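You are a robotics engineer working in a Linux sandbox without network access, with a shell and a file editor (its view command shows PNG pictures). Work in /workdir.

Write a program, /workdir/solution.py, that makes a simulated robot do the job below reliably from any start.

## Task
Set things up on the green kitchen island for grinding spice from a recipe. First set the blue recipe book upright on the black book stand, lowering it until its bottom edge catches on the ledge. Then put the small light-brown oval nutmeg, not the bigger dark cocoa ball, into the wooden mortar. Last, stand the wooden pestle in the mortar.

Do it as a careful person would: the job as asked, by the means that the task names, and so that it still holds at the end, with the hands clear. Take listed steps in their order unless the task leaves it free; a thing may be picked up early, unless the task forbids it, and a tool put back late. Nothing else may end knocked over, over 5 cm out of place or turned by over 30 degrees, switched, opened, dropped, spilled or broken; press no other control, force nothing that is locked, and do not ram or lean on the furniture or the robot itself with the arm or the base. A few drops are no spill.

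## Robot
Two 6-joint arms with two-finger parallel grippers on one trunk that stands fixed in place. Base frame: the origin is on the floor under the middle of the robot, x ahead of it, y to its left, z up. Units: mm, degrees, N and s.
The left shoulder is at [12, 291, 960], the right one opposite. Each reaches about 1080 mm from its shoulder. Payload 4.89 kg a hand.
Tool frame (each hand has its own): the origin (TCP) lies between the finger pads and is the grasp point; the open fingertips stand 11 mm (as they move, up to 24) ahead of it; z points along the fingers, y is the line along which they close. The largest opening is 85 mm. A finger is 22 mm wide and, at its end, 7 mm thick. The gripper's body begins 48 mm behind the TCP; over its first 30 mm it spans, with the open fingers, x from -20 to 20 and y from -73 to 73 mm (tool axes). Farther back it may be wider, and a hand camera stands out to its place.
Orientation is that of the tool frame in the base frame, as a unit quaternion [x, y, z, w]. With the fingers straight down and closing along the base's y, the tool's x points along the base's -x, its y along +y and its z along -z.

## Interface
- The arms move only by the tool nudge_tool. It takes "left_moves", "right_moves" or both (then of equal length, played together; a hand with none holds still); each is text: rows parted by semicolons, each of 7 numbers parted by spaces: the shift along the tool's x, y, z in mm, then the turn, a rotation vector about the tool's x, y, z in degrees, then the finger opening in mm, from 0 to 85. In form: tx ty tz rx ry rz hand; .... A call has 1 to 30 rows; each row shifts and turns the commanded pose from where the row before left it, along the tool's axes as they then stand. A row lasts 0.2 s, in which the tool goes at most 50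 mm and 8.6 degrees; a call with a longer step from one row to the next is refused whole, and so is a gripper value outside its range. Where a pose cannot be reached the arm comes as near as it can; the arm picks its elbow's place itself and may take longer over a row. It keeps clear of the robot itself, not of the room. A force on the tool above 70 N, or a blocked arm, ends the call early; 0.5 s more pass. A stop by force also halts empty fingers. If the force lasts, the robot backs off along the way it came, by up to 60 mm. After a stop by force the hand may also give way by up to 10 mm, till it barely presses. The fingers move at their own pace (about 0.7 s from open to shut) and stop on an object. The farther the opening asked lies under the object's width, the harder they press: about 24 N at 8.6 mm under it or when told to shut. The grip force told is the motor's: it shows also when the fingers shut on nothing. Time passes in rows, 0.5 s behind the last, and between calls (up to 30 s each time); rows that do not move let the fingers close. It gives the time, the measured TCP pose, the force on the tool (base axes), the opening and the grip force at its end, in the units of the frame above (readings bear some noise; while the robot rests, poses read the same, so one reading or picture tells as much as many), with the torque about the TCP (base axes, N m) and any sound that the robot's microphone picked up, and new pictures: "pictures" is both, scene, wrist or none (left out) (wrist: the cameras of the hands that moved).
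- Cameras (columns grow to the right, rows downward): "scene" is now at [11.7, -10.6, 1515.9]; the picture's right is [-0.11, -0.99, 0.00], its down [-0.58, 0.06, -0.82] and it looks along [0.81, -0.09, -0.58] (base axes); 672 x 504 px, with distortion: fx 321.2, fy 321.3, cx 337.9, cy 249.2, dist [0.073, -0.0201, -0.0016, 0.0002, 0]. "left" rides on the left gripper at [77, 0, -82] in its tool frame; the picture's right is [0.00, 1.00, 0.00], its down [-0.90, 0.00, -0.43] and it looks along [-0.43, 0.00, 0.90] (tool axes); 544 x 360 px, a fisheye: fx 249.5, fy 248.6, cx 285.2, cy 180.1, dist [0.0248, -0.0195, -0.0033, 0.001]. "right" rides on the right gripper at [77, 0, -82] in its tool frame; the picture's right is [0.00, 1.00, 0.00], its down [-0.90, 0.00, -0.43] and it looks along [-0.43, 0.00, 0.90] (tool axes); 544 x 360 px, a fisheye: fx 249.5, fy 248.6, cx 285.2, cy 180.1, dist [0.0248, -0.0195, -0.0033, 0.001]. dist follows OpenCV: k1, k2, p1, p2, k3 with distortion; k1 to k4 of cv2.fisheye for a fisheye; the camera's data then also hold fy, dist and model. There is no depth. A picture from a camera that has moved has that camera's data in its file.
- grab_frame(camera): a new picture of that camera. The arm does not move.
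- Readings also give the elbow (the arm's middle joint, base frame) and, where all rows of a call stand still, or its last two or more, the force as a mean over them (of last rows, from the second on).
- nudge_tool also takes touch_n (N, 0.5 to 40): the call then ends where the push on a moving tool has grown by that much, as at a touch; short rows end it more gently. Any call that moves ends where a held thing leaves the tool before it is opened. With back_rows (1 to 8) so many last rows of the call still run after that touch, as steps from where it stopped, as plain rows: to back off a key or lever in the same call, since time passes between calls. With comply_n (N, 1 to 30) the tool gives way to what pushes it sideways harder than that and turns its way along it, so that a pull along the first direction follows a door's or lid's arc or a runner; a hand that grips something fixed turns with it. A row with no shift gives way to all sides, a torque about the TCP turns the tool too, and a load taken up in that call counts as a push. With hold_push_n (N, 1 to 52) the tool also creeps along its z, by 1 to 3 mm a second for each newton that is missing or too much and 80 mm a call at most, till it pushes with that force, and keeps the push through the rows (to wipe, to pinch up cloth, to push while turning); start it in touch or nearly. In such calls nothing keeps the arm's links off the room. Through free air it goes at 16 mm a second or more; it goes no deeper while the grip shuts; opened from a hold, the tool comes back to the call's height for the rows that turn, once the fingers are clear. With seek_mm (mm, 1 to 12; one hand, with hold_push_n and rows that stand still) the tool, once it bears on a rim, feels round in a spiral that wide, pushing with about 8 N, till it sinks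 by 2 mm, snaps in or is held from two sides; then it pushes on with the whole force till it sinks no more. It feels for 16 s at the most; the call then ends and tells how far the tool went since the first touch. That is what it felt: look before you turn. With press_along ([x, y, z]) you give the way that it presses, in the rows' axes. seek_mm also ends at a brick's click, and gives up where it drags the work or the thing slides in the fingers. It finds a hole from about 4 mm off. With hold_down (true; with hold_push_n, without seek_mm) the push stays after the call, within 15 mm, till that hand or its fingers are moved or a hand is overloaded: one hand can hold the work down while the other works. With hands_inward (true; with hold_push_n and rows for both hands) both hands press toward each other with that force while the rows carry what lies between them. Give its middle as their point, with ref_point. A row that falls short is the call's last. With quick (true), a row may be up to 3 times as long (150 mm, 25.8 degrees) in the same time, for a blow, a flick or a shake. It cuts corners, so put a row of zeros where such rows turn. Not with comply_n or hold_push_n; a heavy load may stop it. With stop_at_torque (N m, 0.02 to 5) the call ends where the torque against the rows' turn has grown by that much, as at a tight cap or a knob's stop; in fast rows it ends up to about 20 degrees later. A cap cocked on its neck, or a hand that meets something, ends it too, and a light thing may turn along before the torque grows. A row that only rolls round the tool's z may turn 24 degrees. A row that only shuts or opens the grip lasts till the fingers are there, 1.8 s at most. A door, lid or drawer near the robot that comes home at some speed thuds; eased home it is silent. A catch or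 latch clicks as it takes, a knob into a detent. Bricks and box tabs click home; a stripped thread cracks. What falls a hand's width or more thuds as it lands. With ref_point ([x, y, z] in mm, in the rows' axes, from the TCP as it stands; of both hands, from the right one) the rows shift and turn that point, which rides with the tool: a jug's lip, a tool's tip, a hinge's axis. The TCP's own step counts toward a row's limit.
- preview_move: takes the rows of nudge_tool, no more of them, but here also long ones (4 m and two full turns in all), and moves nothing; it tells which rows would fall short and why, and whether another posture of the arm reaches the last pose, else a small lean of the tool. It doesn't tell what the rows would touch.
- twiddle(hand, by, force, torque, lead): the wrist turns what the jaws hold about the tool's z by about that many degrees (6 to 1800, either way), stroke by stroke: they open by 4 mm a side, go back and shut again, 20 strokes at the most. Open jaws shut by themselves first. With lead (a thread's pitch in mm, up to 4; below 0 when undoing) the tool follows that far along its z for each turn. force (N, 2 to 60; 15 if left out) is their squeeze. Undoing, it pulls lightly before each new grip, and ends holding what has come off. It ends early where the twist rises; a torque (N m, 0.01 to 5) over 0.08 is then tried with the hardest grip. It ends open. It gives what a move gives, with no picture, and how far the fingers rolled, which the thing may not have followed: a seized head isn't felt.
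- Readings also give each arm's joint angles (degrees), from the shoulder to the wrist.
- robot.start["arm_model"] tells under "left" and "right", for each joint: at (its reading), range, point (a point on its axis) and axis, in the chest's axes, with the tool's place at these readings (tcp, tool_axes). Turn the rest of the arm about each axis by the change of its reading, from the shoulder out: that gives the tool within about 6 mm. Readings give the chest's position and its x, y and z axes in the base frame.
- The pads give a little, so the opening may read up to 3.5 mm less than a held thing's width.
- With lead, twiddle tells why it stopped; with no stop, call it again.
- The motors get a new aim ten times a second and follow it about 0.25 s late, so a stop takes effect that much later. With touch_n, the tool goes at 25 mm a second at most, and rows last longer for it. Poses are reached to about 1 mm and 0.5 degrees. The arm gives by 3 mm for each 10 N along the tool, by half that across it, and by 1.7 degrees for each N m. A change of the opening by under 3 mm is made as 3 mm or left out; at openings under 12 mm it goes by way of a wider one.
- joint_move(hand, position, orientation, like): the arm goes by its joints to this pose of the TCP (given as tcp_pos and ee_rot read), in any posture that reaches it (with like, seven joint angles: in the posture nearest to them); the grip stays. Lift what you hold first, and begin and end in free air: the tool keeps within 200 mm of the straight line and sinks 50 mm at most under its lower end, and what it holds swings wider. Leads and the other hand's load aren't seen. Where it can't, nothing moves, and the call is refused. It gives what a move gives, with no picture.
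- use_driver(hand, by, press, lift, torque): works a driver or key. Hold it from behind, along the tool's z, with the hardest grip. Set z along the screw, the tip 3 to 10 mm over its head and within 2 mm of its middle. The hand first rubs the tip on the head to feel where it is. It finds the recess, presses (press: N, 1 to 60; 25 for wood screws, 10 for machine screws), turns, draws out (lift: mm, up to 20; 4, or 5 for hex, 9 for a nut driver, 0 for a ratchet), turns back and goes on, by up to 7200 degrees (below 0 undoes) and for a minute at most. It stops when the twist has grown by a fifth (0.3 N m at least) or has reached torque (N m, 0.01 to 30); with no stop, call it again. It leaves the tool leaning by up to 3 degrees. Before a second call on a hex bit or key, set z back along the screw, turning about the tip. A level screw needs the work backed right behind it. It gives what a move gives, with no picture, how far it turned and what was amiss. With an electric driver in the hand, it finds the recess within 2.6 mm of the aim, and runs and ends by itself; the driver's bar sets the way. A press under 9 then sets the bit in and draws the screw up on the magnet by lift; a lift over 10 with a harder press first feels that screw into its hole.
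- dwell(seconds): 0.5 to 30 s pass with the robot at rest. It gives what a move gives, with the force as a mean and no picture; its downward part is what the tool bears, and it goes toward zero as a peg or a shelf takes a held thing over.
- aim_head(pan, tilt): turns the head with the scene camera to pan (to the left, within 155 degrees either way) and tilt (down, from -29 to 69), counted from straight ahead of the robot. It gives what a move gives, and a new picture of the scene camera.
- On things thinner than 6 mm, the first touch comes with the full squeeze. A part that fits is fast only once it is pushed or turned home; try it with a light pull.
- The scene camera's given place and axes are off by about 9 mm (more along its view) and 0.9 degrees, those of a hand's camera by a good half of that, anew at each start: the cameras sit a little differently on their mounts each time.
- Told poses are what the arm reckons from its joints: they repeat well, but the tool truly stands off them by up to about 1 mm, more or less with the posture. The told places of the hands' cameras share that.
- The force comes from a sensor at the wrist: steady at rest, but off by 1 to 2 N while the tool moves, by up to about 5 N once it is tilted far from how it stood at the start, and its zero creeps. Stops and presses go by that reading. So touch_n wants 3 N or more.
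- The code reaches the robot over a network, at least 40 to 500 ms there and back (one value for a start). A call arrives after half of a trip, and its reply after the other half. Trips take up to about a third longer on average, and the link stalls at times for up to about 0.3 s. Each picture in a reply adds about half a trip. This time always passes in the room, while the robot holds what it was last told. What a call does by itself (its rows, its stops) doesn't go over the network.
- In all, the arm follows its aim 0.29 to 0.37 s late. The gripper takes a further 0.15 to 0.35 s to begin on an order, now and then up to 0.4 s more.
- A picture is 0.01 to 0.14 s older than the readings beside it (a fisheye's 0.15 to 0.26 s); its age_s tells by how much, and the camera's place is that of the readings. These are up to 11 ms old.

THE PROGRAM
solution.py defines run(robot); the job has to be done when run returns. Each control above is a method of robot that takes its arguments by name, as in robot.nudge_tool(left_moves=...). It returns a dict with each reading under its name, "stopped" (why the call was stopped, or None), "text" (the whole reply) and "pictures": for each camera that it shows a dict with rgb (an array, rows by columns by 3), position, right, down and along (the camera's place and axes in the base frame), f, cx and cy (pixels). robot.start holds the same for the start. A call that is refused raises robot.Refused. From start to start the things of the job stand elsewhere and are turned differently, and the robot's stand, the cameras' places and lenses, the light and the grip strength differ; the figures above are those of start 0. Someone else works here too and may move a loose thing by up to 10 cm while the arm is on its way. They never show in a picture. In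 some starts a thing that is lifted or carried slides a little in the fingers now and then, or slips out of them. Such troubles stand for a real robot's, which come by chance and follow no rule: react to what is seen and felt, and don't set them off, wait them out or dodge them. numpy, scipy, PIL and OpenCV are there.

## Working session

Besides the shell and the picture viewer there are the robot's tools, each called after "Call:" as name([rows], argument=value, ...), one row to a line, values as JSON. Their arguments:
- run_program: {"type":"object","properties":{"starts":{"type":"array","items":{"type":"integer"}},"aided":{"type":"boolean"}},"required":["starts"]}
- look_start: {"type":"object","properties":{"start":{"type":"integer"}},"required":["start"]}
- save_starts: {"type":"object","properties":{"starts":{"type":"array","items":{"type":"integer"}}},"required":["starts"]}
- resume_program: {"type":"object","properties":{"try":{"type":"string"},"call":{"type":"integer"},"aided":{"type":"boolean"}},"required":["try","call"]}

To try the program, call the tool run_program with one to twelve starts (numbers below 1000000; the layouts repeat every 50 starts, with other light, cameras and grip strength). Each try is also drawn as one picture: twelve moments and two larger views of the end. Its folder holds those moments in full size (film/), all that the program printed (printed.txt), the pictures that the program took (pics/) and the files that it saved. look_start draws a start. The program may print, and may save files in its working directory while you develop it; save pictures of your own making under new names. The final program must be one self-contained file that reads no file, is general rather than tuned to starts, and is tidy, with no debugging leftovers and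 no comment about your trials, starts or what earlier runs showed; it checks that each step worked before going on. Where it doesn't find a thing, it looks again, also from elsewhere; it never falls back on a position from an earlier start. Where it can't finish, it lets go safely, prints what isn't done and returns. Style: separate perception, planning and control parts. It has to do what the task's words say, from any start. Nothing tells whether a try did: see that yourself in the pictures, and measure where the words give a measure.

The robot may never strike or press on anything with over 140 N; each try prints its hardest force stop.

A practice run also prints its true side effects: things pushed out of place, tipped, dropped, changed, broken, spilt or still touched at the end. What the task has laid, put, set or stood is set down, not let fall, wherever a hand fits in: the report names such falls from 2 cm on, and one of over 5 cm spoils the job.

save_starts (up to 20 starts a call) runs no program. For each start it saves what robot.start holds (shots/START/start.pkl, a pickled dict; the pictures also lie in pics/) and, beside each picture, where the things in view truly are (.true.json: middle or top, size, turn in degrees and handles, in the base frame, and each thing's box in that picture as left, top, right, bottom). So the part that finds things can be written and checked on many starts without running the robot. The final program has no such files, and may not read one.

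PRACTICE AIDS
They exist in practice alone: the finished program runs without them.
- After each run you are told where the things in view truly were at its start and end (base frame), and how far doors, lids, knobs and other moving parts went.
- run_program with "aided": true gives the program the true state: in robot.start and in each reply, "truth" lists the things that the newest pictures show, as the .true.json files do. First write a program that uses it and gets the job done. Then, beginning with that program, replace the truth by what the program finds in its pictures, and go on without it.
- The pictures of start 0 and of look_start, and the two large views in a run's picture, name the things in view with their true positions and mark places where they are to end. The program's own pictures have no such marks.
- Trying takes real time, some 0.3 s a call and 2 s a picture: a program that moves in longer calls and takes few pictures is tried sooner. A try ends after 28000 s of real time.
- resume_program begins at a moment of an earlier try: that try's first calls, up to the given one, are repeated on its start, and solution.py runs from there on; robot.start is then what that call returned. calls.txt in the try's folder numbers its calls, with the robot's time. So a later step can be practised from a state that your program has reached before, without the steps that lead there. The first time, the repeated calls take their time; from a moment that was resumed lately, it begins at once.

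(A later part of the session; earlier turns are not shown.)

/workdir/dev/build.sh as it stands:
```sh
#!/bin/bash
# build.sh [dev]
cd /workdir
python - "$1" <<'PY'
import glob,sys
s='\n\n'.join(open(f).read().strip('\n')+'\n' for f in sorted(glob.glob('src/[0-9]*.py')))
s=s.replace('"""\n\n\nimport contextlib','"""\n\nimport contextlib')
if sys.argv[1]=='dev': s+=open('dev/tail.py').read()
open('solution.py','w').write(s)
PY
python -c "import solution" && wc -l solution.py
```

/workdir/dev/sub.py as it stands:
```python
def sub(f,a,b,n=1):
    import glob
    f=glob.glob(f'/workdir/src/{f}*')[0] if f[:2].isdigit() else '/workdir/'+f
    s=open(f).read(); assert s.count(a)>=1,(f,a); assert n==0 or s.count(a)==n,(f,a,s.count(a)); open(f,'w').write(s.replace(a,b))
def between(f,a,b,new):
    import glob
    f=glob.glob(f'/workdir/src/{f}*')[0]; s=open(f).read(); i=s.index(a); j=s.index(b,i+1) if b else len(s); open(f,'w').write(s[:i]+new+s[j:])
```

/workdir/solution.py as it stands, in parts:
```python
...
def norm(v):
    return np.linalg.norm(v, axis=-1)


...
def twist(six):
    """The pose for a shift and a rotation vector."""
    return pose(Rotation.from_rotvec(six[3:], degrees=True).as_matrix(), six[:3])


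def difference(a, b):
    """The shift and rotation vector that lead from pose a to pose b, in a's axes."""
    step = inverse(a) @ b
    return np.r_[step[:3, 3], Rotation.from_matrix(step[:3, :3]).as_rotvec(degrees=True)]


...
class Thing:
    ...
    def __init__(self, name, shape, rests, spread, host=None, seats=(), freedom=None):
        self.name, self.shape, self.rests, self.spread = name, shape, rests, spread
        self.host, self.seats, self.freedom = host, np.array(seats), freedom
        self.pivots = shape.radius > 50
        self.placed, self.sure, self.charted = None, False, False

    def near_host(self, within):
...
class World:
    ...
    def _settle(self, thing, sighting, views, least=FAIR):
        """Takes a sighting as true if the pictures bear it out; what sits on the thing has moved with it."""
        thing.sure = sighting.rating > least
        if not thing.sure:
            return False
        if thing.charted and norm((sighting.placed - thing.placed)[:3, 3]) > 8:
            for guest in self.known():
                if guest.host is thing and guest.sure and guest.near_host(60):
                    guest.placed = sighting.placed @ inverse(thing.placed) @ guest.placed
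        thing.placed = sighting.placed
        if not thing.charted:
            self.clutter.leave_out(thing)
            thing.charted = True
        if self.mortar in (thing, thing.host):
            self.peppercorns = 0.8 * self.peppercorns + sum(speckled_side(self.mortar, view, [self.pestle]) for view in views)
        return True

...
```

```bash
cd /workdir; cat src/90_control.py; cat dev/tail.py; cat dev/lg.sh
```

```text
# =============================================================================
# Control: the hands
# =============================================================================

MAX_ROWS = 30
TOUCH = 4.0


class Link:
    """The robot, with its latest readings."""

    def __init__(self, robot):
        self.robot, self.readings = robot, dict(robot.start)

    def call(self, control, **arguments):
        try:
            reply = getattr(self.robot, control)(**arguments)
        except self.robot.Refused as refusal:
            raise Trouble(f'{control} was refused: {refusal}') from refusal
        self.readings.update(reply)
        return reply


class Hand:
    """One arm with its gripper and camera; load is the thing it holds, and hold that thing's pose in the tool."""

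    def __init__(self, link, name, side):
        self.link, self.name, self.arm = link, name, Arm(side)
        self.camera = Camera(link.robot.start['pictures'][name])
        self.home = self.arm.solve(frame(-Z, -X, (400, 450 * side, 1350)))
        self.opening = OPEN
        self.load = self.hold = self.least_gap = None

    def read(self, name):
        return self.link.readings[f'{self.name}_{name}']

    @property
    def tool(self):
        return pose(Rotation.from_quat(self.read('ee_rot')).as_matrix(), self.read('tcp_pos'))

    @property
    def posture(self):
        return np.delete(self.read('joint angles'), 2)

    @property
    def gap(self):
        return self.read('finger_gap')

    def riding(self):
        own = gripper_balls(self.gap)
        return np.vstack([own, carried(self.hold, self.load.shape.cover)]) if self.load else own

    def balls(self, *postures):
        """The arm with its load, as it stands and in the given postures."""
        return self.arm.balls(np.array([self.posture, *postures]), self.riding()).reshape(-1, 4)

    def _nudge(self, steps, **options):
        rows = ';'.join(' '.join(f'{value:.3f}' for value in (*step, self.opening)) for step in steps)
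        stopped = self.link.call('nudge_tool', **{f'{self.name}_moves': rows}, **options)['stopped']
        if self.load:
            thing = self.load
            thing.placed = self.tool @ self.hold
            if self.gap < self.least_gap or 'left the tool' in str(stopped):
                self.load = None
                raise Trouble(f'the {thing.name} slipped out of the fingers')
        return stopped

    def _play(self, tools, **options):
        """Goes through the poses, one to a row; tells why it stopped early, if it did."""
        tools = list(tools)
        while tools:
            way = [self.tool, *line(self.tool, tools[0], 48), *tools[1:]]
            way, tools = way[:MAX_ROWS + 1], way[MAX_ROWS + 1:]
            stopped = self._nudge([difference(a, b) for a, b in zip(way, way[1:])], **options)
            if stopped:
                return stopped
            if norm(self.tool[:3, 3] - way[-1][:3, 3]) > 10:
                return 'it fell short'
        return None

    def move(self, tools):
        """Goes through the poses and comes to rest."""
        stopped = self._play([*tools, tools[-1], tools[-1]])
        if stopped:
            raise Trouble(f'the {self.name} arm did not get there: {stopped}')

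    def follow(self, legs):
        """Follows a route, slowly where it leaves little room, with a pause at each corner."""
        tools = [self.tool]
        for postures, slack in legs:
            way = self.arm.tool(postures)
            paces = np.clip(1.2 * slack, 10, 30 if self.load else 42)
            for tool, following, pace in zip(way, way[1:], paces):
                step = difference(tools[-1], following)
                if max(norm(step[:3]), 6 * norm(step[3:])) > pace:
                    tools.append(tool)
            tools += [way[-1], way[-1]]
        self.move(tools)

    def creep(self, *targets, step=4.0):
        """Feels its way through the target poses; tells whether it touched something."""
        corners = [self.tool, *targets]
        tools = np.concatenate([line(a, b, step) for a, b in zip(corners, corners[1:])])
        return bool(self._play(tools, touch_n=TOUCH))

    def withdraw(self, distance):
        """Draws the fingers straight back, as far as the arm reaches and nothing is in the way."""
        self._play(line(self.tool, self.tool @ shift(0, 0, -distance), 5), touch_n=3 * TOUCH)

    def open_to(self, opening):
        """Opens or shuts the fingers; they then count as empty."""
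        self.load, before, self.opening = None, self.opening, opening
        if opening != before:
            self._nudge([np.zeros(6)])

    def grip(self, errand, grasp):
        """Shuts the fingers on the errand's thing, no harder than the errand allows."""
        for opening in errand.squeezes:
            self.open_to(opening)
            if self.read('grip_force') > 3:
                break
        self.least_gap = max(errand.narrow, self.opening + 0.7)
        if not self.least_gap < self.gap < errand.broad:
            raise Trouble(f'the fingers did not get hold of the {errand.thing.name}')
        self.load, self.hold = errand.thing, inverse(grasp)


# =============================================================================
# Control: the job
# =============================================================================

# Each stop of a survey: the camera's place, the spot it looks at and the side that is up (left hand).
SURVEY = (((430, 400, 1420), (850, 250), (-1, 0.3, 0)), ((560, 300, 1380), (640, 300), (-0.7, -1, 0)),
          ((520, 620, 1370), (640, 440), (-0.7, -1, 0)), ((730, 470, 1400), (740, 430), (0.2, -1, 0)),
          ((800, 170, 1400), (790, 170), (0.6, -1, 0)), ((470, 110, 1380), (600, 110), (0.1, -1, 0)))
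TURNS = 30
LEEWAY = 3.0


class Job:
    def __init__(self, robot):
        self.link = Link(robot)
        self.hands = (Hand(self.link, 'right', -1), Hand(self.link, 'left', 1))
        self.world = World()
        self.planner = Planner(self.world)

    def other(self, hand):
        return self.hands[hand is self.hands[0]]

    def holder(self, thing):
        return next((hand for hand in self.hands if hand.load is thing), None)

    def travel(self, hand, posture, **limits):
        hand.follow(self.planner.route(hand, posture, self.other(hand).balls(), **limits))

    def go(self, hand, posture, **limits):
        """Travels, after sending the other hand home if it is in the way."""
        other = self.other(hand)
        sweep = hand.arm.balls(np.linspace(hand.posture, posture, 12), hand.riding())
        if not other.load and separation(sweep, other.balls()).min() < 30:
            self.travel(other, other.home)
        self.travel(hand, posture, **limits)

    def view(self, hand):
        picture = self.link.call('grab_frame', camera=hand.name)['pictures'][hand.name]
        body = np.vstack([each.arm.balls(each.posture, gripper_balls(each.gap)) for each in self.hands])
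        return View(picture, hand.camera, body)

    def look(self):
        return [self.view(hand) for hand in self.hands]

    def watch(self, hand, thing, placed, plans=(), views=()):
        """Turns a free hand's camera on a pose of the thing, clear of the postures planned for the other arm."""
        other = self.other(hand)
        eyes = [view.eye for view in views] + [apply(other.tool, CAMERA[:3, 3])]
        pivot = (placed @ inverse(other.hold))[:3, 1] if other.load is thing and thing.pivots else None
        for posture in self.planner.viewpoints(hand, thing, placed, other.balls(*plans), eyes, pivot)[:40:10]:
            with contextlib.suppress(NoWay):
                return self.travel(hand, posture)

    def survey(self):
        """Looks over the whole table with both hands' cameras."""
        views = []
        for hand in self.hands:
            mirror, own = np.array([1, hand.arm.side, 1]), []
            hand.open_to(OPEN)
            for eye, spot, up in SURVEY:
                self.go(hand, hand.arm.solve(looking(eye * mirror, (*spot, TABLE) * mirror, up * mirror)))
                own.append(self.view(hand))
            if hand.camera.table_colour is None:
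                learn_table_colour(own)
                calibrate(own, hand.tool)
            views += own
            self.travel(hand, hand.home)
        return views

    def find(self, thing, within=NEAR):
        """Finds a thing again, from where the cameras are or else from elsewhere; tells how far it has moved."""
        before, views = thing.centre, self.look()
        free = itertools.cycle(sorted((hand for hand in self.hands if not hand.load),
                                      key=lambda hand: norm(hand.arm.base - before)))
        for least in (FAIR, FAIR, 0.36, 0.33):
            if self.world.locate(thing, views, within, least):
                return views, norm(thing.centre - before)
            hand = next(free)
            self.watch(hand, thing, thing.placed, views=views)
            views = views[-4:] + [self.view(hand)]
        if not any(hand.load for hand in self.hands):
            views = views[-2:] + self.survey()
        if not self.world.locate(thing, views, np.inf, 0.3):
            raise Trouble(f'the {thing.name} is not to be seen')
        return views, np.inf

    def track(self, hand, views, plans=()):
        """Finds how the held thing sits in the fingers, from elsewhere if the views leave doubt."""
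        other = self.other(hand)
        for _ in range(2):
            if self.world.follow(hand, views):
                return
            self.watch(other, hand.load, hand.load.placed, plans, views)
            views = views + [self.view(other)]
        self.world.follow(hand, views, FAIR / 2)

    def inspect(self, thing):
        """Looks at a thing from new sides, to learn how much room there is round it."""
        views = []
        for hand in 2 * [hand for hand in self.hands if not hand.load]:
            self.watch(hand, thing, thing.placed, views=views)
            views.append(self.view(hand))
            self.world.clutter.carve(views[-1])
        self.world.locate(thing, views)

    def take(self, errand, plan):
        """Comes in along the fingers and shuts them on the thing."""
        hand, tool = plan.hand, errand.thing.placed @ plan.grasp
        try:
            touched = hand.creep(tool @ shift(0, 0, 20 - STANDOFF), tool)
            if touched and norm(hand.tool[:3, 3] - tool[:3, 3]) > 7:
                raise Trouble(f'the fingers met something on their way to the {errand.thing.name}')
            hand.grip(errand, inverse(errand.thing.placed) @ hand.tool if touched else plan.grasp)
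        except Trouble:
            errand.misses.append(tool)
            hand.open_to(plan.gap)
            hand.move(line(hand.tool, tool @ shift(0, 0, -STANDOFF), 8))
            raise

    def pick_up(self, errand):
        thing = errand.thing
        plan = self.planner.choose_grasp(self.hands, errand)
        hand, tool = plan.hand, thing.placed @ plan.grasp
        hand.open_to(plan.gap)
        self.go(hand, hand.arm.solve(tool @ shift(0, 0, -STANDOFF)))
        self.watch(self.other(hand), thing, thing.placed, [hand.arm.solve(tool)])
        views, moved = self.find(thing)
        if moved > 8 and self.world.pot.distance(thing.centre, 150) < 150:
            self.world.locate(self.world.pot, views)
        if moved > 8 or errand.done() or not self.planner.still_fits(errand, plan):
            return
        errand.origin, thing.sure = thing.placed, False
        self.take(errand, plan)
        lift = 25 * Z + (0 if thing.near_host(70) else 6) * homeward(hand.arm, thing.centre)
        hand.move(line(hand.tool, shift(lift) @ hand.tool, 6))

    def put_back(self, hand, errand):
        """Sets the held thing down where it was taken from, or else straight below."""
        tool = shift(0, 0, -300) @ hand.tool
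        with contextlib.suppress(NoWay):
            back = errand.origin @ inverse(hand.hold)
            self.go(hand, hand.arm.solve(shift(0, 0, 25) @ back), swing=errand.swing)
            tool = shift(0, 0, -6) @ back
        hand.creep(tool, step=3)
        hand.open_to(errand.wide[-1])
        hand.withdraw(STANDOFF)

    def pass_over(self, giver, errand):
        """Passes the thing to the other hand, which can take it another way."""
        thing, taker = errand.thing, self.other(giver)
        posture, plan = self.planner.choose_pass(giver, taker, errand)
        self.go(giver, posture, swing=errand.swing)
        taker.open_to(plan.gap)
        self.watch(taker, thing, thing.placed)
        views = self.look()
        self.track(giver, views)
        _, plan = self.planner.choose_pass(giver, taker, errand, thing.placed[None])
        taker.open_to(plan.gap)
        self.travel(taker, taker.arm.solve(thing.placed @ plan.grasp @ shift(0, 0, -STANDOFF)))
        self.world.follow(giver, views + [self.view(taker)])
        self.take(errand, plan)
        giver.open_to(errand.wide[0])
        giver.withdraw(STANDOFF)
        self.travel(giver, giver.home)

    def line_up(self, hand, errand):
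        """Brings the held thing over its goal, looking on the way, and gives that goal."""
        thing = errand.thing
        for attempt in range(6):
            goal = self.planner.choose_goal(hand, errand)
            hover, tool = (goal @ shift(offset) @ inverse(hand.hold) for offset in (errand.hover, 0 * Z))
            if attempt and close(thing.placed, goal @ shift(errand.hover)):
                return goal
            plans = hand.arm.solve(np.array([hover, tool, tool @ shift(0, 0, -STANDOFF)]))
            self.go(hand, plans[0], swing=errand.swing, short=0 if attempt else 120)
            if not attempt:
                self.watch(self.other(hand), thing, goal @ shift(errand.hover) if thing.pivots else goal, plans)
            views, _ = self.find(errand.target)
            if thing.pivots:
                self.track(hand, views, plans)
        raise Trouble(f'the {thing.name} does not come to rest over the {errand.target.name}')

    def set_down(self, hand, errand):
        """Lowers the held thing onto its target, and lets go once touch and pictures agree."""
        thing, target, goal = errand.thing, errand.target, self.line_up(hand, errand)

        def tool(height):
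            return goal @ shift(height * unit(errand.hover)) @ inverse(hand.hold)

        touched = (hand.creep(tool(norm(errand.hover)), tool(errand.early + 4))
                   or hand.creep(tool(-(errand.late or 0)), step=2))
        before, views = target.centre, self.look()
        self.world.locate(target, views)
        if thing.pivots:
            self.track(hand, views, hand.arm.solve(hand.tool @ shift(0, 0, -STANDOFF))[None])
        down, true = errand.is_down(goal), errand.is_true(goal)
        if not (down and true) or (errand.late and not touched) or norm(target.centre - before) > 12:
            if true and not down:
                errand.snags.append(apply(inverse(target.placed), goal[:3, 3]))
            hand.move(line(hand.tool, tool(norm(errand.hover)), 8))
            raise Trouble(f'the {thing.name} did not come down on the {target.name} as it should')
        errand.releases += 1
        hand.open_to(errand.release)
        hand.withdraw(STANDOFF)

    def deliver(self, hand, errand):
        """Sets the held thing down on its target or, where this grasp will not do, changes the grasp."""
        try:
            self.set_down(hand, errand)
        except NoWay as trouble:
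            if errand.can_pass and isinstance(trouble, WrongGrasp):
                self.pass_over(hand, errand)
            elif self.planner.leeway > 2 * LEEWAY:
                self.put_back(hand, errand)
            else:
                raise

    def carry_out(self, errand):
        """Works at an errand, a step at a time, until its thing is seen to rest at the target."""
        thing, stuck = errand.thing, False
        self.planner.leeway = 0
        for _ in range(TURNS):
            hand = self.holder(thing)
            try:
                if stuck:
                    stuck, self.planner.leeway = False, min(self.planner.leeway + LEEWAY, 4 * LEEWAY)
                    self.inspect(errand.target if hand else thing)
                elif hand:
                    self.deliver(hand, errand)
                elif not thing.sure:
                    self.find(thing, 2 * NEAR)
                elif not errand.done():
                    self.pick_up(errand)
                if thing.sure and not self.holder(thing) and errand.done():
                    return
            except Trouble as trouble:
                print(f'Trying again: {trouble}.')
                stuck = isinstance(trouble, NoWay)
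        raise Trouble('too many attempts failed')

    def run(self):
        errands = [kind(self.world) for kind in (BookErrand, NutmegErrand, PestleErrand)]
        try:
            self.world.chart(self.survey())
            while errands:
                self.carry_out(errands[0])
                errands.pop(0)
        except Trouble as trouble:
            print(f'Giving up: {trouble}. Not done: {", ".join(errand.words for errand in errands)}.')
        for hand in sorted(self.hands, key=lambda hand: hand.load is None):
            with contextlib.suppress(Trouble):
                if hand.load:
                    self.put_back(hand, errands[0])
                self.go(hand, hand.home)


def run(robot):
    Job(robot).run()


# ---- development tail: records every reply and logs against the truth ----
import pickle, time, traceback, os
NAMES = {'mortar': 'wooden mortar'}
class Rec:
    def __init__(s, robot, log):
        s.robot, s.Refused, s.start, s.log = robot, robot.Refused, robot.start, log
        s.calls = [('start', {}, s.pack(robot.start))]; s.truth = {}; s.first = {}; s.t = 0; s.r = dict(robot.start); s.note(robot.start)
    def pack(s, r):
        r = dict(r); r.pop('text', None)
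        r['pictures'] = {k: dict(p, rgb=cv2.imencode('.png', p['rgb'])[1]) for k, p in (r.get('pictures') or {}).items()}
        return r
    def note(s, r):
        s.r.update(r); s.t = r.get('t', s.t)
        for t in r.get('truth') or []:
            old = s.truth.get(t['name']); s.truth[t['name']] = t
            if old and t['name'] in ('book stand', 'wooden mortar') and norm(np.subtract(old['centre'], t['centre'])) > 3:
                s.log(f"!! {t['name']} moved {old['centre']} {old['yaw']} -> {t['centre']} {t['yaw']}")
    def __getattr__(s, name):
        def call(**kw):
            r = getattr(s.robot, name)(**kw); s.calls.append((name, kw, s.pack(r))); s.note(r)
            if name == 'nudge_tool':
                h = 'left' if 'left_moves' in kw else 'right'; rows = kw[h + '_moves'].split(';')
                s.log(f"    {h[0]} {len(rows)}{'T' if 'touch_n' in kw else ''} {np.round(r[h + '_tcp_pos']).astype(int)} g{rows[-1].split()[-1][:4]}/{r[h + '_finger_gap']} {r[h + '_grip_force']}N F{r[h + '_wrist_force']} {r['stopped'] or ''}")
            return r
        return call
def instrument(rec, log):
    def rel(thing):
        t = rec.truth.get(NAMES.get(thing.name, thing.name))
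        if t is None or thing.placed is None: return ''
        c = thing.placed[:3, 3].copy()
        if thing.name in ('mortar', 'book stand'): c[2] = t['centre'][2]
        return f"err{np.round(c - t['centre']).astype(int)} true{np.round(t['centre']).astype(int)} yaw{t['yaw']} tilt{t['tilt']}"
    def wrap(cls, name, before=None, after=None):
        f = getattr(cls, name)
        def g(self, *a, **k):
            if before: log(before(self, *a, **k))
            r = f(self, *a, **k)
            if after: log(after(r, self, *a, **k))
            return r
        setattr(cls, name, g)
    rat = []
    f0 = World.fit
    f1 = World.search
    def fit(self, thing, *a, **k):
        r = f0(self, thing, *a, **k); rat.append(f'{r.rating:.2f}/{r.seen}'); return r
    def search(self, *a, **k):
        n = len(rat); r = f1(self, *a, **k); rat[n:] = [f's{r.rating:.2f}/{r.seen}']; return r
    World.fit, World.search = fit, search
    def flush():
        out = ' '.join(rat); rat.clear(); return out
    wrap(World, 'chart', after=lambda r, w, v: 'chart ' + ' '.join(flush().split()[6:]) + '\n' + '\n'.join(f'      {t.name} {rel(t)}' for t in w.things))
    wrap(World, 'locate', after=lambda r, w, t, v, *a, **k: f'  locate {t.name} v{len(v)} {r} [{flush()}] {rel(t)} up{angle(t.placed[:3, 2], Z):.0f}' + (f" pep{(math.degrees(math.atan2(w.peppercorns[1], w.peppercorns[0])) - rec.truth.get('wooden mortar', {}).get('yaw', 0)) % 360 - 180:.0f}/{norm(w.peppercorns):.1f}" if w.mortar in (t, t.host) else ''))
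    holds = []
    wrap(World, 'follow', before=lambda w, h, v, *a: holds.append(h.hold), after=lambda r, w, h, v, *a: f'  follow {r} [{flush()}] {(lambda d: np.round(d, 1))(difference(pose(), h.hold @ inverse(holds[-1])))} {rel(h.load)}')
    def gd(p, e):
        z = p.grasp[:3, 2]
        return f'{p.hand.name} cost{p.cost:.0f} gap{p.gap} at{np.round(p.grasp[:3, 3]).astype(int)} z{np.round(z, 2)} phi{math.degrees(math.atan2(z[0], -z[2])):.0f} s{p.grasp[1, 1]:.0f}'
    wrap(Planner, 'choose_grasp', after=lambda r, p, hs, e: '  grasp ' + gd(r, e))
    wrap(Planner, 'choose_pass', after=lambda r, p, g, t, e, *a: '  pass ' + gd(r[1], e))
    wrap(Planner, 'choose_goal', after=lambda r, p, h, e: f'  goal at{np.round((inverse(e.target.placed) @ r)[:3, 3]).astype(int)} up{angle(r[:3, 2], Z):.0f}')
    for n in ('pick_up', 'set_down', 'pass_over', 'survey', 'put_back'):
        wrap(Job, n, before=lambda j, *a, n=n: n.upper() + ' ' + (a[-1].thing.name if a else ''))
def dev_run(robot, out='log.txt', save=True):
    lines = []; t0 = time.time(); box = []
    def log(text):
        if text: lines.append(f'{len(box[0].calls) - 1 if box else 0:3d} {box[0].t if box else 0:5.0f} {text}')
    rec = Rec(robot, log); box.append(rec); instrument(rec, log)
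    import builtins
    globals()['print'] = lambda *a: (builtins.print(len(rec.calls) - 1, *a), log('PRINT ' + ' '.join(map(str, a))))
    try:
        job = Job(rec); job.run()
    except Exception:
        log(traceback.format_exc()); builtins.print(traceback.format_exc()[-600:])
    finally:
        open(out, 'w').write('\n'.join(lines) + '\n')
        if save: pickle.dump(rec.calls, open('rec.pkl', 'wb'))
    builtins.print(f't{rec.t:.0f} calls{len(rec.calls)} real{time.time() - t0:.0f} cpu{time.process_time():.0f} mem{__import__("resource").getrusage(0).ru_maxrss // 1024}')
    return job
def run(robot):
    dev_run(robot)
#!/bin/bash
# lg.sh RUN [from] [to]: log without the move lines
awk -v a=${2:-0} -v b=${3:-9999} '($1+0>=a && $1+0<=b) || /^      /' /workdir/runs/$1/log.txt | grep -v "^ *[0-9]* *[0-9]*     [lr] [0-9T]* \[" | { [ ${2:-0} -gt 0 ] && grep -v "^      " || cat; } | sed 's/ true\[[^]]*\]//; s/  */ /g; s/recipe //; s/book stand/stand/' | uniq | cut -c1-150
```

```bash
cd /workdir; for r in runs/017_*; do [ -f $r/log.txt ] && { echo $r; grep -E "^      book stand|locate book stand" $r/log.txt | sed 's/ true\[[^]]*\]//; s/  */ /g; s/locate book stand//; s/yaw.*//' | tr '\n' '|' | cut -c1-420; echo; }; done
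```

```text
runs/017_start16
 book stand err[ 1 -1 0] |154 517  v2 True [0.70/134] err[0 0 0] |181 620  v2 True [0.67/164] err[0 0 0] |207 721  v2 True [0.74/173] err[ 0 -1 0] |210 725  v2 True [0.68/158] err[0 0 0] |214 731  v2 True [0.64/162] err[0 0 0] |

runs/017_start19
 book stand err[0 0 0] | 39 119  v2 True [0.81/158] err[1 0 0] | 42 125  v2 True [0.77/110] err[2 0 0] | 45 129  v2 True [0.68/85] err[2 0 0] | 48 133  v2 True [0.74/81] err[2 0 0] | 51 137  v2 True [0.62/84 s0.62/84] err[2 0 0] | 54 142  v2 True [0.72/78] err[2 0 0] | 58 148  v2 True [0.67/58] err[2 0 0] | 61 152  v2 True [0.57/64 s0.59/65] err[2 0 0] | 64 158  v2 True [0.65/60] err[2 0 0] | 67 162  v2 True [0.59/64

runs/017_start20
 book stand err[1 2 0] | 41 118  v2 True [0.77/105] err[-2 2 0] | 44 121  v2 True [0.74/92] err[-1 2 0] | 48 126  v2 True [0.78/90] err[-1 2 0] |

runs/017_start22
 book stand err[0 0 0] | 56 167  v2 True [0.80/213] err[-1 0 0] | 59 170  v2 True [0.42/129 s0.42/129] err[-4 -4 0] | 63 178  v2 True [0.66/136] err[-1 0 0] |

runs/017_start23
 book stand err[-1 -2 0] | 40 125  v2 True [0.77/137] err[ 0 -2 0] | 43 129  v2 True [0.77/103] err[-1 -1 0] | 47 135  v2 True [0.71/100] err[-1 -2 0] |

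runs/017_start24
 book stand err[1 1 0] | 39 114  v2 True [0.65/117] err[1 0 0] | 42 118  v2 False [0.39/109 s0.43/108] err[1 0 0] | 44 124  v3 True [0.51/207 s0.51/207] err[1 0 0] | 47 128  v2 True [0.49/161 s0.48/160] err[1 1 0] | 51 135  v2 True [0.50/165 s0.25/149] err[1 1 0] |

runs/017_start25
 book stand err[1 0 0] | 45 134  v2 True [0.52/169 s0.52/169] err[-2 -2 0] | 48 140  v2 False [0.39/100 s0.40/100] err[-2 -2 0] | 50 147  v3 True [0.46/169 s0.45/168] err[-1 -2 0] | 54 155  v2 False [0.26/69 s0.25/118] err[-1 -1 0] |

runs/017_start26
 book stand err[-1 1 0] | 40 107  v2 True [0.67/93] err[0 0 0] | 43 110  v2 True [0.64/61] err[-1 -1 0] | 47 116  v2 True [0.61/57 s0.60/57] err[-1 -1 0] |

runs/017_start27
 book stand err[2 2 0] | 39 103  v2 True [0.51/170 s0.52/170] err[-1 0 0] | 42 107  v2 True [0.63/105] err[4 1 0] | 45 110  v2 True [0.66/118] err[ 4 -1 0] | 48 112  v2 True [0.61/106 s0.59/105] err[4 1 0] | 51 116  v2 True [0.71/118] err[ 3 -1 0] | 54 118  v2 True [0.61/105 s0.56/105] err[4 1 0] | 58 125  v2 True [0.52/122 s0.57/107] err[-5 1 0] | 61 129  v2 True [0.56/110 s0.52/109] err[3 1 0] | 66 137  v2 True [0.

runs/017_start28
 book stand err[1 2 0] | 40 112  v2 True [0.64/229] err[4 0 0] | 43 116  v2 True [0.71/144] err[1 0 0] | 47 120  v2 True [0.57/135 s0.58/135] err[0 0 0] |

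runs/017_start29
 book stand err[0 0 0] | 49 134  v2 True [0.76/186] err[ 2 -1 0] | 54 147  v2 True [0.69/95] err[-1 -1 0] | 58 154  v2 True [0.64/75] err[-1 -1 0] |
```

```bash
cd /workdir; for r in runs/017_*; do [ -f $r/log.txt ] && { echo $r; grep -E "^      mortar|locate mortar" $r/log.txt | sed 's/ true\[[^]]*\]//; s/  */ /g; s/locate mortar//; s/yaw.*//; s/True//' | tr '\n' '|' | cut -c1-420; echo; }; done
```

```text
runs/017_start16
 mortar err[ 0 -1 0] |240 804  v2  [0.77/153] err[ 1 -1 0] |243 808  v2  [0.81/115] err[ 1 -1 0] |247 818  v2  [0.76/83] err[1 0 0] |266 880  v2  [0.78/103] err[-2 -1 0] |269 886  v2  [0.74/97] err[-2 -1 0] |273 896  v2  [0.71/95] err[-1 -1 0] |

runs/017_start19
 mortar err[0 1 0] |100 240  v2  [0.65/146] err[ 1 -1 0] |103 246  v2  [0.71/118] err[ 0 -2 0] |107 256  v2  [0.73/77] err[ 0 -2 0] |124 309  v2  [0.81/157] err[1 0 0] |127 317  v2  [0.78/99] err[ 1 -1 0] |130 320  v2  [0.78/99] err[ 1 -1 0] |134 330  v2  [0.79/118] err[ 0 -1 0] |

runs/017_start20
 mortar err[0 3 0] | 68 182  v2  [0.70/173] err[1 0 0] | 71 186  v2  [0.65/149] err[1 0 0] | 74 191  v2  [0.70/150] err[ 1 -1 0] | 78 199  v2  [0.68/84] err[ 1 -1 0] | 96 246  v2  [0.66/140] err[-4 -2 0] |100 255  v2  [0.75/96] err[-4 -1 0] |103 259  v2  [0.73/97] err[-4 -2 0] |107 268  v2  [0.68/112] err[-1 1 0] |

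runs/017_start22
 mortar err[-1 1 0] | 82 225  v2  [0.68/119] err[ 0 -3 0] | 85 230  v2  [0.79/131] err[ 0 -1 0] | 89 238  v2  [0.74/83] err[ 0 -3 0] |108 293  v2  [0.69/138] err[ 0 -2 0] |111 300  v2  [0.75/110] err[-1 -2 0] |115 309  v2  [0.70/103] err[ 0 -2 0] |

runs/017_start23
 mortar err[ 0 -1 0] | 67 195  v2  [0.49/153 s0.48/152] err[ 1 -2 0] | 70 201  v2  [0.71/118] err[ 0 -2 0] | 74 211  v2  [0.60/84 s0.60/84] err[ 1 -2 0] | 90 252  v2  [0.69/175] err[ 0 -1 0] | 96 271  v2  [0.63/97] err[ 3 -1 0] |100 281  v2  [0.57/100 s0.57/98] err[ 2 -1 0] |

runs/017_start24
 mortar err[1 0 0] | 70 188  v2  [0.73/143] err[0 0 0] | 73 191  v2  [0.81/117] err[0 0 0] | 76 196  v2  [0.81/119] err[1 0 0] | 80 205  v2  [0.71/101] err[0 0 0] |110 276  v2  [0.74/155] err[-3 -1 0] |113 283  v2  [0.75/105] err[-3 -1 0] |116 286  v2  [0.75/105] err[-3 -1 0] |120 297  v2  [0.77/109] err[-1 1 0] |

runs/017_start25
 mortar err[2 2 0] | 72 204  v2  [0.59/151 s0.60/151] err[0 0 0] | 75 210  v2  [0.65/116] err[ 0 -1 0] | 78 215  v2  [0.64/115] err[ 0 -2 0] | 82 224  v2  [0.69/76] err[-1 -4 0] | 99 270  v2  [0.80/134] err[0 0 0] |102 277  v2  [0.76/101] err[1 0 0] |106 288  v2  [0.79/111] err[1 0 0] |

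runs/017_start26
 mortar err[0 1 0] | 67 168  v2  [0.64/157] err[1 0 0] | 70 171  v2  [0.66/139] err[1 0 0] | 74 180  v2  [0.70/82] err[1 0 0] | 91 223  v2  [0.74/176] err[0 1 0] | 94 229  v2  [0.71/102] err[-3 -1 0] | 97 232  v2  [0.73/102] err[-4 -1 0] |100 239  v2  [0.73/102] err[-3 -1 0] |105 250  v2  [0.70/96] err[-1 0 0] |108 253  v2  [0.67/99] err[-2 0 0] |112 262  v2  [0.75/116] err[-1 0 0] |128 302  v2  [0.70/134] err[1 1 0]

runs/017_start27
 mortar err[1 1 0] | 88 184  v2  [0.69/124] err[-1 -1 0] | 92 193  v2  [0.60/151 s0.60/153] err[ 0 -2 0] | 96 202  v2  [0.63/94] err[ 0 -2 0] |113 243  v2  [0.62/147] err[-1 1 0] |116 249  v2  [0.65/112] err[-2 0 0] |120 258  v2  [0.68/112] err[0 1 0] |

runs/017_start28
 mortar err[0 2 0] | 65 165  v2  [0.44/112 s0.44/112] err[3 0 0] | 68 169  v2  [0.44/95 s0.46/95] err[2 0 0] | 71 176  v2  [0.57/108 s0.57/108] err[ 3 -3 0] | 75 186  v2  [0.45/37 s0.46/37] err[ 4 -4 0] | 93 234  v2  [0.62/150] err[-2 1 0] | 96 240  v2  [0.65/114] err[-4 -1 0] | 99 243  v2  [0.67/111] err[-5 -2 0] |103 253  v2  [0.62/116 s0.62/116] err[-2 0 0] |

runs/017_start29
 mortar err[0 1 0] | 77 202  v2  [0.67/99] err[0 1 0] | 80 206  v2  [0.65/101] err[0 0 0] | 83 210  v2  [0.77/106] err[0 0 0] | 87 219  v2  [0.51/58 s0.51/58] err[-1 0 0] |103 264  v2  [0.79/135] err[1 1 0] |106 272  v2  [0.78/102] err[1 1 0] |110 283  v2  [0.73/108] err[0 1 0] |
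```

```bash
cd /workdir/dev; python - <<'EOF'
from sub import *
sub('60','''        self.placed, self.sure, self.charted = None, False, False
''','''        self.placed, self.sure, self.charted, self.evidence = None, False, False, 0

    def seen_at(self, sighting):
        """Moves the thing to a sighting; one that differs little is averaged with those before it."""
        change = difference(self.placed, sighting.placed)
        steady = norm(change[:3]) < 6.5 and norm(change[3:]) < 4
        self.evidence = sighting.seen + steady * min(self.evidence, 300)
        self.placed = self.placed @ twist(change * sighting.seen / self.evidence)
''')
sub('60','''        thing.placed = sighting.placed
        if not thing.charted:''','''        thing.seen_at(sighting)
        if not thing.charted:''')
sub('90','errand.origin, thing.sure = thing.placed, False','errand.origin, thing.sure, thing.evidence = thing.placed, False, 0')
EOF
cd /workdir; cat > src/00_head.py <<'EOF'
"""Sets the kitchen island up for grinding spice.

The recipe book goes on its stand, then the nutmeg into the mortar, and last the pestle is stood in the mortar.

Perception fits models of the things to the edges in the hand cameras' pictures, and carves the free room out
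of the same pictures. Planning chooses grasps, placements, viewpoints and routes in that room. Control carries
them out, looks again before each grasp and each release, and checks each step before it begins the next.
"""
EOF
dev/build.sh dev; head -14 solution.py
```

```text
1843 solution.py
"""Sets the kitchen island up for grinding spice.

The recipe book goes on its stand, then the nutmeg into the mortar, and last the pestle is stood in the mortar.

Perception fits models of the things to the edges in the hand cameras' pictures, and carves the free room out
of the same pictures. Planning chooses grasps, placements, viewpoints and routes in that room. Control carries
them out, looks again before each grasp and each release, and checks each step before it begins the next.
"""

import contextlib
import itertools
import math
from dataclasses import dataclass
from functools import cache, cached_property
```

Call:
run_program(starts=[21,30,31,32,33,34,35,36,37,38,39,15], aided=true)

```text
start 21: the program ran to its end; ended at 297 s after 108 calls; force stops 0; side effects: none; picture: runs/018_start21/film.png
truly, at the start (base frame, mm): recipe book middle [638.0, -340.0, 1048.0], turned -90.0 degrees; book stand middle [772.0, -34.0, 1041.0], turned -112.0 degrees; nutmeg middle [639.0, 312.0, 950.0], turned 127.0 degrees; wooden mortar middle [803.0, 167.0, 993.0], turned 4.0 degrees; pestle middle [809.0, 413.0, 961.0], turned -180.0 degrees
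truly, at the end (base frame, mm): recipe book middle [775.0, -38.0, 1060.0], turned -112.0 degrees; book stand middle [772.0, -34.0, 1041.0], turned -112.0 degrees; nutmeg middle [784.0, 154.0, 989.0], turned 25.0 degrees; wooden mortar middle [803.0, 167.0, 993.0], turned 4.0 degrees; pestle middle [825.0, 170.0, 1075.0], turned -43.0 degrees; soup pot middle [580.0, -340.0, 1020.0], turned 90.0 degrees
truly, parts that move: left island drawer slides from 0 (shut) to 343 (open) mm: 0 at the start, 0 to 0 on the way, 0 at the end
t297 calls109 real640 cpu55 mem320

start 30: the program ran to its end; ended at 292 s after 110 calls; force stops 0; side effects: none; picture: runs/018_start30/film.png
truly, at the start (base frame, mm): recipe book middle [588.0, -340.0, 1048.0], turned -90.0 degrees; book stand middle [647.0, -6.0, 1041.0], turned -133.0 degrees; nutmeg middle [407.0, -14.0, 950.0], turned -53.0 degrees; wooden mortar middle [687.0, 210.0, 993.0], turned 12.0 degrees; pestle middle [759.0, 413.0, 961.0], turned -180.0 degrees; soup pot middle [530.0, -340.0, 1020.0], turned 90.0 degrees
truly, at the end (base frame, mm): recipe book middle [651.0, -10.0, 1060.0], turned -133.0 degrees; book stand middle [648.0, -7.0, 1041.0], turned -133.0 degrees; nutmeg middle [663.0, 209.0, 990.0], turned 17.0 degrees; wooden mortar middle [687.0, 210.0, 993.0], turned 12.0 degrees; pestle middle [704.0, 224.0, 1075.0], turned -32.0 degrees; soup pot middle [530.0, -340.0, 1020.0], turned 90.0 degrees; lid middle [710.0, 520.0, 1052.0], turned -100.0 degrees; cocoa ball middle [520.0, 280.0, 956.0], turned 90.0 degrees
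truly, parts that move: left island drawer slides from 0 (shut) to 343 (open) mm: 0 at the start, 0 to 0 on the way, 0 at the end
33 Trying again: the fingers met something on their way to the recipe book.
t292 calls111 real619 cpu48 mem321

start 31: the program ran to its end; ended at 268 s after 102 calls; force stops 0; side effects: none; picture: runs/018_start31/film.png
truly, at the start (base frame, mm): recipe book middle [588.0, -290.0, 1048.0], turned -90.0 degrees; book stand middle [821.0, 46.0, 1041.0], turned 171.0 degrees; nutmeg middle [414.0, 46.0, 950.0], turned -68.0 degrees; wooden mortar middle [665.0, 294.0, 993.0], turned -43.0 degrees; pestle middle [759.0, 463.0, 961.0], turned -180.0 degrees; soup pot middle [530.0, -290.0, 1020.0], turned 90.0 degrees
truly, at the end (base frame, mm): recipe book middle [818.0, 40.0, 1061.0], turned 171.0 degrees; book stand middle [821.0, 45.0, 1041.0], turned 171.0 degrees; nutmeg middle [643.0, 309.0, 989.0], turned -93.0 degrees; wooden mortar middle [665.0, 294.0, 993.0], turned -43.0 degrees; pestle middle [683.0, 286.0, 1075.0], turned -90.0 degrees; soup pot middle [530.0, -290.0, 1020.0], turned 90.0 degrees; cocoa ball middle [520.0, 330.0, 956.0], turned 90.0 degrees; lid middle [710.0, 570.0, 1052.0], turned -100.0 degrees
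truly, parts that move: left island drawer slides from 0 (shut) to 343 (open) mm: 0 at the start, 0 to 0 on the way, 0 at the end
t268 calls103 real558 cpu44 mem320

start 32: the program ran to its end; ended at 306 s after 115 calls; force stops 0; side effects: none; picture: runs/018_start32/film.png
truly, at the start (base frame, mm): recipe book middle [638.0, -340.0, 1048.0], turned -90.0 degrees; book stand middle [808.0, -13.0, 1041.0], turned 35.0 degrees; nutmeg middle [678.0, 170.0, 950.0], turned -125.0 degrees; wooden mortar middle [780.0, 200.0, 993.0], turned 90.0 degrees; pestle middle [809.0, 414.0, 961.0], turned -180.0 degrees
truly, at the end (base frame, mm): recipe book middle [819.0, -2.0, 1059.0], turned 35.0 degrees; book stand middle [808.0, -13.0, 1041.0], turned 35.0 degrees; nutmeg middle [789.0, 179.0, 989.0], turned 108.0 degrees; wooden mortar middle [780.0, 200.0, 993.0], turned 90.0 degrees; pestle middle [783.0, 222.0, 1075.0], turned 40.0 degrees; soup pot middle [580.0, -340.0, 1020.0], turned 90.0 degrees
truly, parts that move: left island drawer slides from 0 (shut) to 343 (open) mm: 0 at the start, 0 to 0 on the way, 0 at the end
33 Trying again: the fingers met something on their way to the recipe book.
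t306 calls116 real665 cpu63 mem321

start 33: the program ran to its end; ended at 440 s after 153 calls; force stops 0; side effects: none; picture: runs/018_start33/film.png
truly, at the start (base frame, mm): recipe book middle [638.0, -340.0, 1048.0], turned -90.0 degrees; book stand middle [862.0, -2.0, 1041.0], turned -100.0 degrees; nutmeg middle [522.0, 115.0, 950.0], turned 16.0 degrees; wooden mortar middle [771.0, 262.0, 993.0], turned -100.0 degrees; pestle middle [809.0, 413.0, 961.0], turned -180.0 degrees
truly, at the end (base frame, mm): recipe book middle [868.0, 17.0, 1059.0], turned -100.0 degrees; book stand middle [862.0, -2.0, 1041.0], turned -100.0 degrees; nutmeg middle [772.0, 288.0, 990.0], turned 88.0 degrees; wooden mortar middle [771.0, 262.0, 993.0], turned -100.0 degrees; pestle middle [772.0, 241.0, 1075.0], turned -146.0 degrees; soup pot middle [580.0, -340.0, 1020.0], turned 90.0 degrees
truly, parts that move: left island drawer slides from 0 (shut) to 343 (open) mm: 0 at the start, 0 to 0 on the way, 0 at the end
t440 calls154 real939 cpu71 mem320

start 34: the program ran to its end; ended at 331 s after 118 calls; force stops 0; side effects: none; picture: runs/018_start34/film.png
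truly, at the start (base frame, mm): recipe book middle [638.0, -340.0, 1048.0], turned -90.0 degrees; book stand middle [859.0, -13.0, 1041.0], turned 80.0 degrees; nutmeg middle [588.0, 92.0, 950.0], turned 98.0 degrees; wooden mortar middle [729.0, 253.0, 993.0], turned -107.0 degrees; pestle middle [809.0, 413.0, 961.0], turned -180.0 degrees
truly, at the end (base frame, mm): recipe book middle [855.0, -12.0, 1060.0], turned 80.0 degrees; book stand middle [858.0, -13.0, 1041.0], turned 80.0 degrees; nutmeg middle [740.0, 278.0, 990.0], turned 73.0 degrees; wooden mortar middle [729.0, 253.0, 993.0], turned -107.0 degrees; pestle middle [732.0, 233.0, 1075.0], turned -153.0 degrees; soup pot middle [580.0, -340.0, 1020.0], turned 90.0 degrees
truly, parts that move: left island drawer slides from 0 (shut) to 343 (open) mm: 0 at the start, 0 to 0 on the way, 0 at the end
t331 calls119 real704 cpu49 mem316

start 35: the program ran to its end; ended at 356 s after 140 calls; force stops 0; side effects: none; picture: runs/018_start35/film.png
truly, at the start (base frame, mm): recipe book middle [638.0, -290.0, 1048.0], turned -90.0 degrees; book stand middle [851.0, 36.0, 1041.0], turned -1.0 degrees; nutmeg middle [663.0, -2.0, 950.0], turned 29.0 degrees; wooden mortar middle [741.0, 309.0, 993.0], turned 45.0 degrees; pestle middle [809.0, 463.0, 961.0], turned -180.0 degrees; soup pot middle [580.0, -290.0, 1020.0], turned 90.0 degrees
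truly, at the end (base frame, mm): recipe book middle [848.0, 38.0, 1059.0], turned -1.0 degrees; book stand middle [851.0, 36.0, 1041.0], turned -1.0 degrees; nutmeg middle [733.0, 288.0, 988.0], turned 65.0 degrees; wooden mortar middle [741.0, 309.0, 993.0], turned 45.0 degrees; pestle middle [757.0, 325.0, 1075.0], turned -2.0 degrees; soup pot middle [580.0, -290.0, 1020.0], turned 90.0 degrees; cocoa ball middle [570.0, 330.0, 956.0], turned 90.0 degrees
truly, parts that move: left island drawer slides from 0 (shut) to 343 (open) mm: 0 at the start, 0 to 0 on the way, 0 at the end
t356 calls141 real720 cpu63 mem357

start 36: the program ran to its end; ended at 306 s after 102 calls; force stops 0; side effects: none; picture: runs/018_start36/film.png
truly, at the start (base frame, mm): recipe book middle [688.0, -390.0, 1048.0], turned -90.0 degrees; book stand middle [842.0, -99.0, 1041.0], turned -78.0 degrees; nutmeg middle [647.0, -134.0, 950.0], turned -132.0 degrees; wooden mortar middle [788.0, 167.0, 993.0], turned 108.0 degrees; pestle middle [859.0, 364.0, 961.0], turned -180.0 degrees
truly, at the end (base frame, mm): recipe book middle [847.0, -94.0, 1060.0], turned -79.0 degrees; book stand middle [843.0, -99.0, 1041.0], turned -79.0 degrees; wooden mortar middle [788.0, 167.0, 993.0], turned 108.0 degrees; pestle middle [773.0, 184.0, 1075.0], turned 64.0 degrees; soup pot middle [630.0, -390.0, 1020.0], turned 90.0 degrees
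truly, parts that move: left island drawer slides from 0 (shut) to 343 (open) mm: 0 at the start, 0 to 0 on the way, 0 at the end
t306 calls103 real650 cpu59 mem320

start 37: the program ran to its end; ended at 295 s after 117 calls; force stops 0; side effects: none; picture: runs/018_start37/film.png
truly, at the start (base frame, mm): recipe book middle [588.0, -340.0, 1048.0], turned -90.0 degrees; book stand middle [783.0, -50.0, 1041.0], turned 97.0 degrees; nutmeg middle [429.0, 333.0, 950.0], turned 174.0 degrees; wooden mortar middle [689.0, 241.0, 993.0], turned -29.0 degrees; pestle middle [759.0, 414.0, 961.0], turned -180.0 degrees
truly, at the end (base frame, mm): recipe book middle [778.0, -51.0, 1060.0], turned 97.0 degrees; book stand middle [783.0, -50.0, 1041.0], turned 97.0 degrees; nutmeg middle [663.0, 250.0, 990.0], turned 165.0 degrees; wooden mortar middle [689.0, 241.0, 993.0], turned -29.0 degrees; pestle middle [711.0, 241.0, 1075.0], turned -73.0 degrees; soup pot middle [530.0, -340.0, 1020.0], turned 90.0 degrees; lid middle [710.0, 520.0, 1052.0], turned -100.0 degrees; cocoa ball middle [520.0, 280.0, 956.0], turned 90.0 degrees
33 Trying again: the fingers met something on their way to the recipe book.
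t295 calls118 real652 cpu45 mem320

start 38: the program ran to its end; ended at 274 s after 102 calls; force stops 0; side effects: none; picture: runs/018_start38/film.png
truly, at the start (base frame, mm): recipe book middle [638.0, -340.0, 1048.0], turned -90.0 degrees; book stand middle [731.0, 0.0, 1041.0], turned -118.0 degrees; nutmeg middle [483.0, 212.0, 950.0], turned 107.0 degrees; wooden mortar middle [768.0, 266.0, 993.0], turned 35.0 degrees; pestle middle [809.0, 414.0, 961.0], turned -180.0 degrees
truly, at the end (base frame, mm): recipe book middle [731.0, -4.0, 1059.0], turned -118.0 degrees; book stand middle [731.0, 0.0, 1041.0], turned -118.0 degrees; nutmeg middle [753.0, 268.0, 989.0], turned -120.0 degrees; wooden mortar middle [768.0, 266.0, 993.0], turned 35.0 degrees; pestle middle [783.0, 283.0, 1075.0], turned 41.0 degrees; soup pot middle [580.0, -340.0, 1020.0], turned 90.0 degrees
truly, parts that move: left island drawer slides from 0 (shut) to 343 (open) mm: 0 at the start, 0 to 0 on the way, 0 at the end
t273 calls103 real590 cpu41 mem320

start 39: the program ran to its end; ended at 257 s after 102 calls; force stops 0; side effects: none; picture: runs/018_start39/film.png
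truly, at the start (base frame, mm): recipe book middle [638.0, -340.0, 1048.0], turned -90.0 degrees; book stand middle [840.0, -51.0, 1041.0], turned -118.0 degrees; nutmeg middle [595.0, -33.0, 950.0], turned -104.0 degrees; wooden mortar middle [702.0, 230.0, 993.0], turned -159.0 degrees; pestle middle [809.0, 413.0, 961.0], turned -180.0 degrees
truly, at the end (base frame, mm): recipe book middle [840.0, -56.0, 1059.0], turned -118.0 degrees; book stand middle [840.0, -51.0, 1041.0], turned -118.0 degrees; nutmeg middle [722.0, 243.0, 990.0], turned 173.0 degrees; wooden mortar middle [702.0, 230.0, 993.0], turned -159.0 degrees; pestle middle [685.0, 221.0, 1075.0], turned 152.0 degrees; soup pot middle [580.0, -340.0, 1020.0], turned 90.0 degrees
truly, parts that move: left island drawer slides from 0 (shut) to 343 (open) mm: 0 at the start, 0 to 0 on the way, 0 at the end
t257 calls103 real571 cpu43 mem320

start 15: the program ran to its end; ended at 302 s after 112 calls; force stops 0; side effects: none; picture: runs/018_start15/film.png
truly, at the start (base frame, mm): recipe book middle [588.0, -290.0, 1048.0], turned -90.0 degrees; book stand middle [828.0, 40.0, 1041.0], turned 172.0 degrees; nutmeg middle [579.0, 99.0, 950.0], turned -131.0 degrees; wooden mortar middle [669.0, 324.0, 993.0], turned -3.0 degrees; pestle middle [759.0, 464.0, 961.0], turned -180.0 degrees; soup pot middle [530.0, -290.0, 1020.0], turned 90.0 degrees
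truly, at the end (base frame, mm): recipe book middle [826.0, 34.0, 1061.0], turned 172.0 degrees; book stand middle [828.0, 40.0, 1041.0], turned 172.0 degrees; nutmeg middle [644.0, 321.0, 989.0], turned 28.0 degrees; wooden mortar middle [669.0, 324.0, 993.0], turned -3.0 degrees; pestle middle [690.0, 327.0, 1075.0], turned -49.0 degrees; soup pot middle [530.0, -290.0, 1020.0], turned 90.0 degrees; cocoa ball middle [520.0, 330.0, 956.0], turned 90.0 degrees; lid middle [710.0, 570.0, 1052.0], turned -100.0 degrees
truly, parts that move: left island drawer slides from 0 (shut) to 343 (open) mm: 0 at the start, 0 to 0 on the way, 0 at the end
t302 calls113 real680 cpu53 mem320
```

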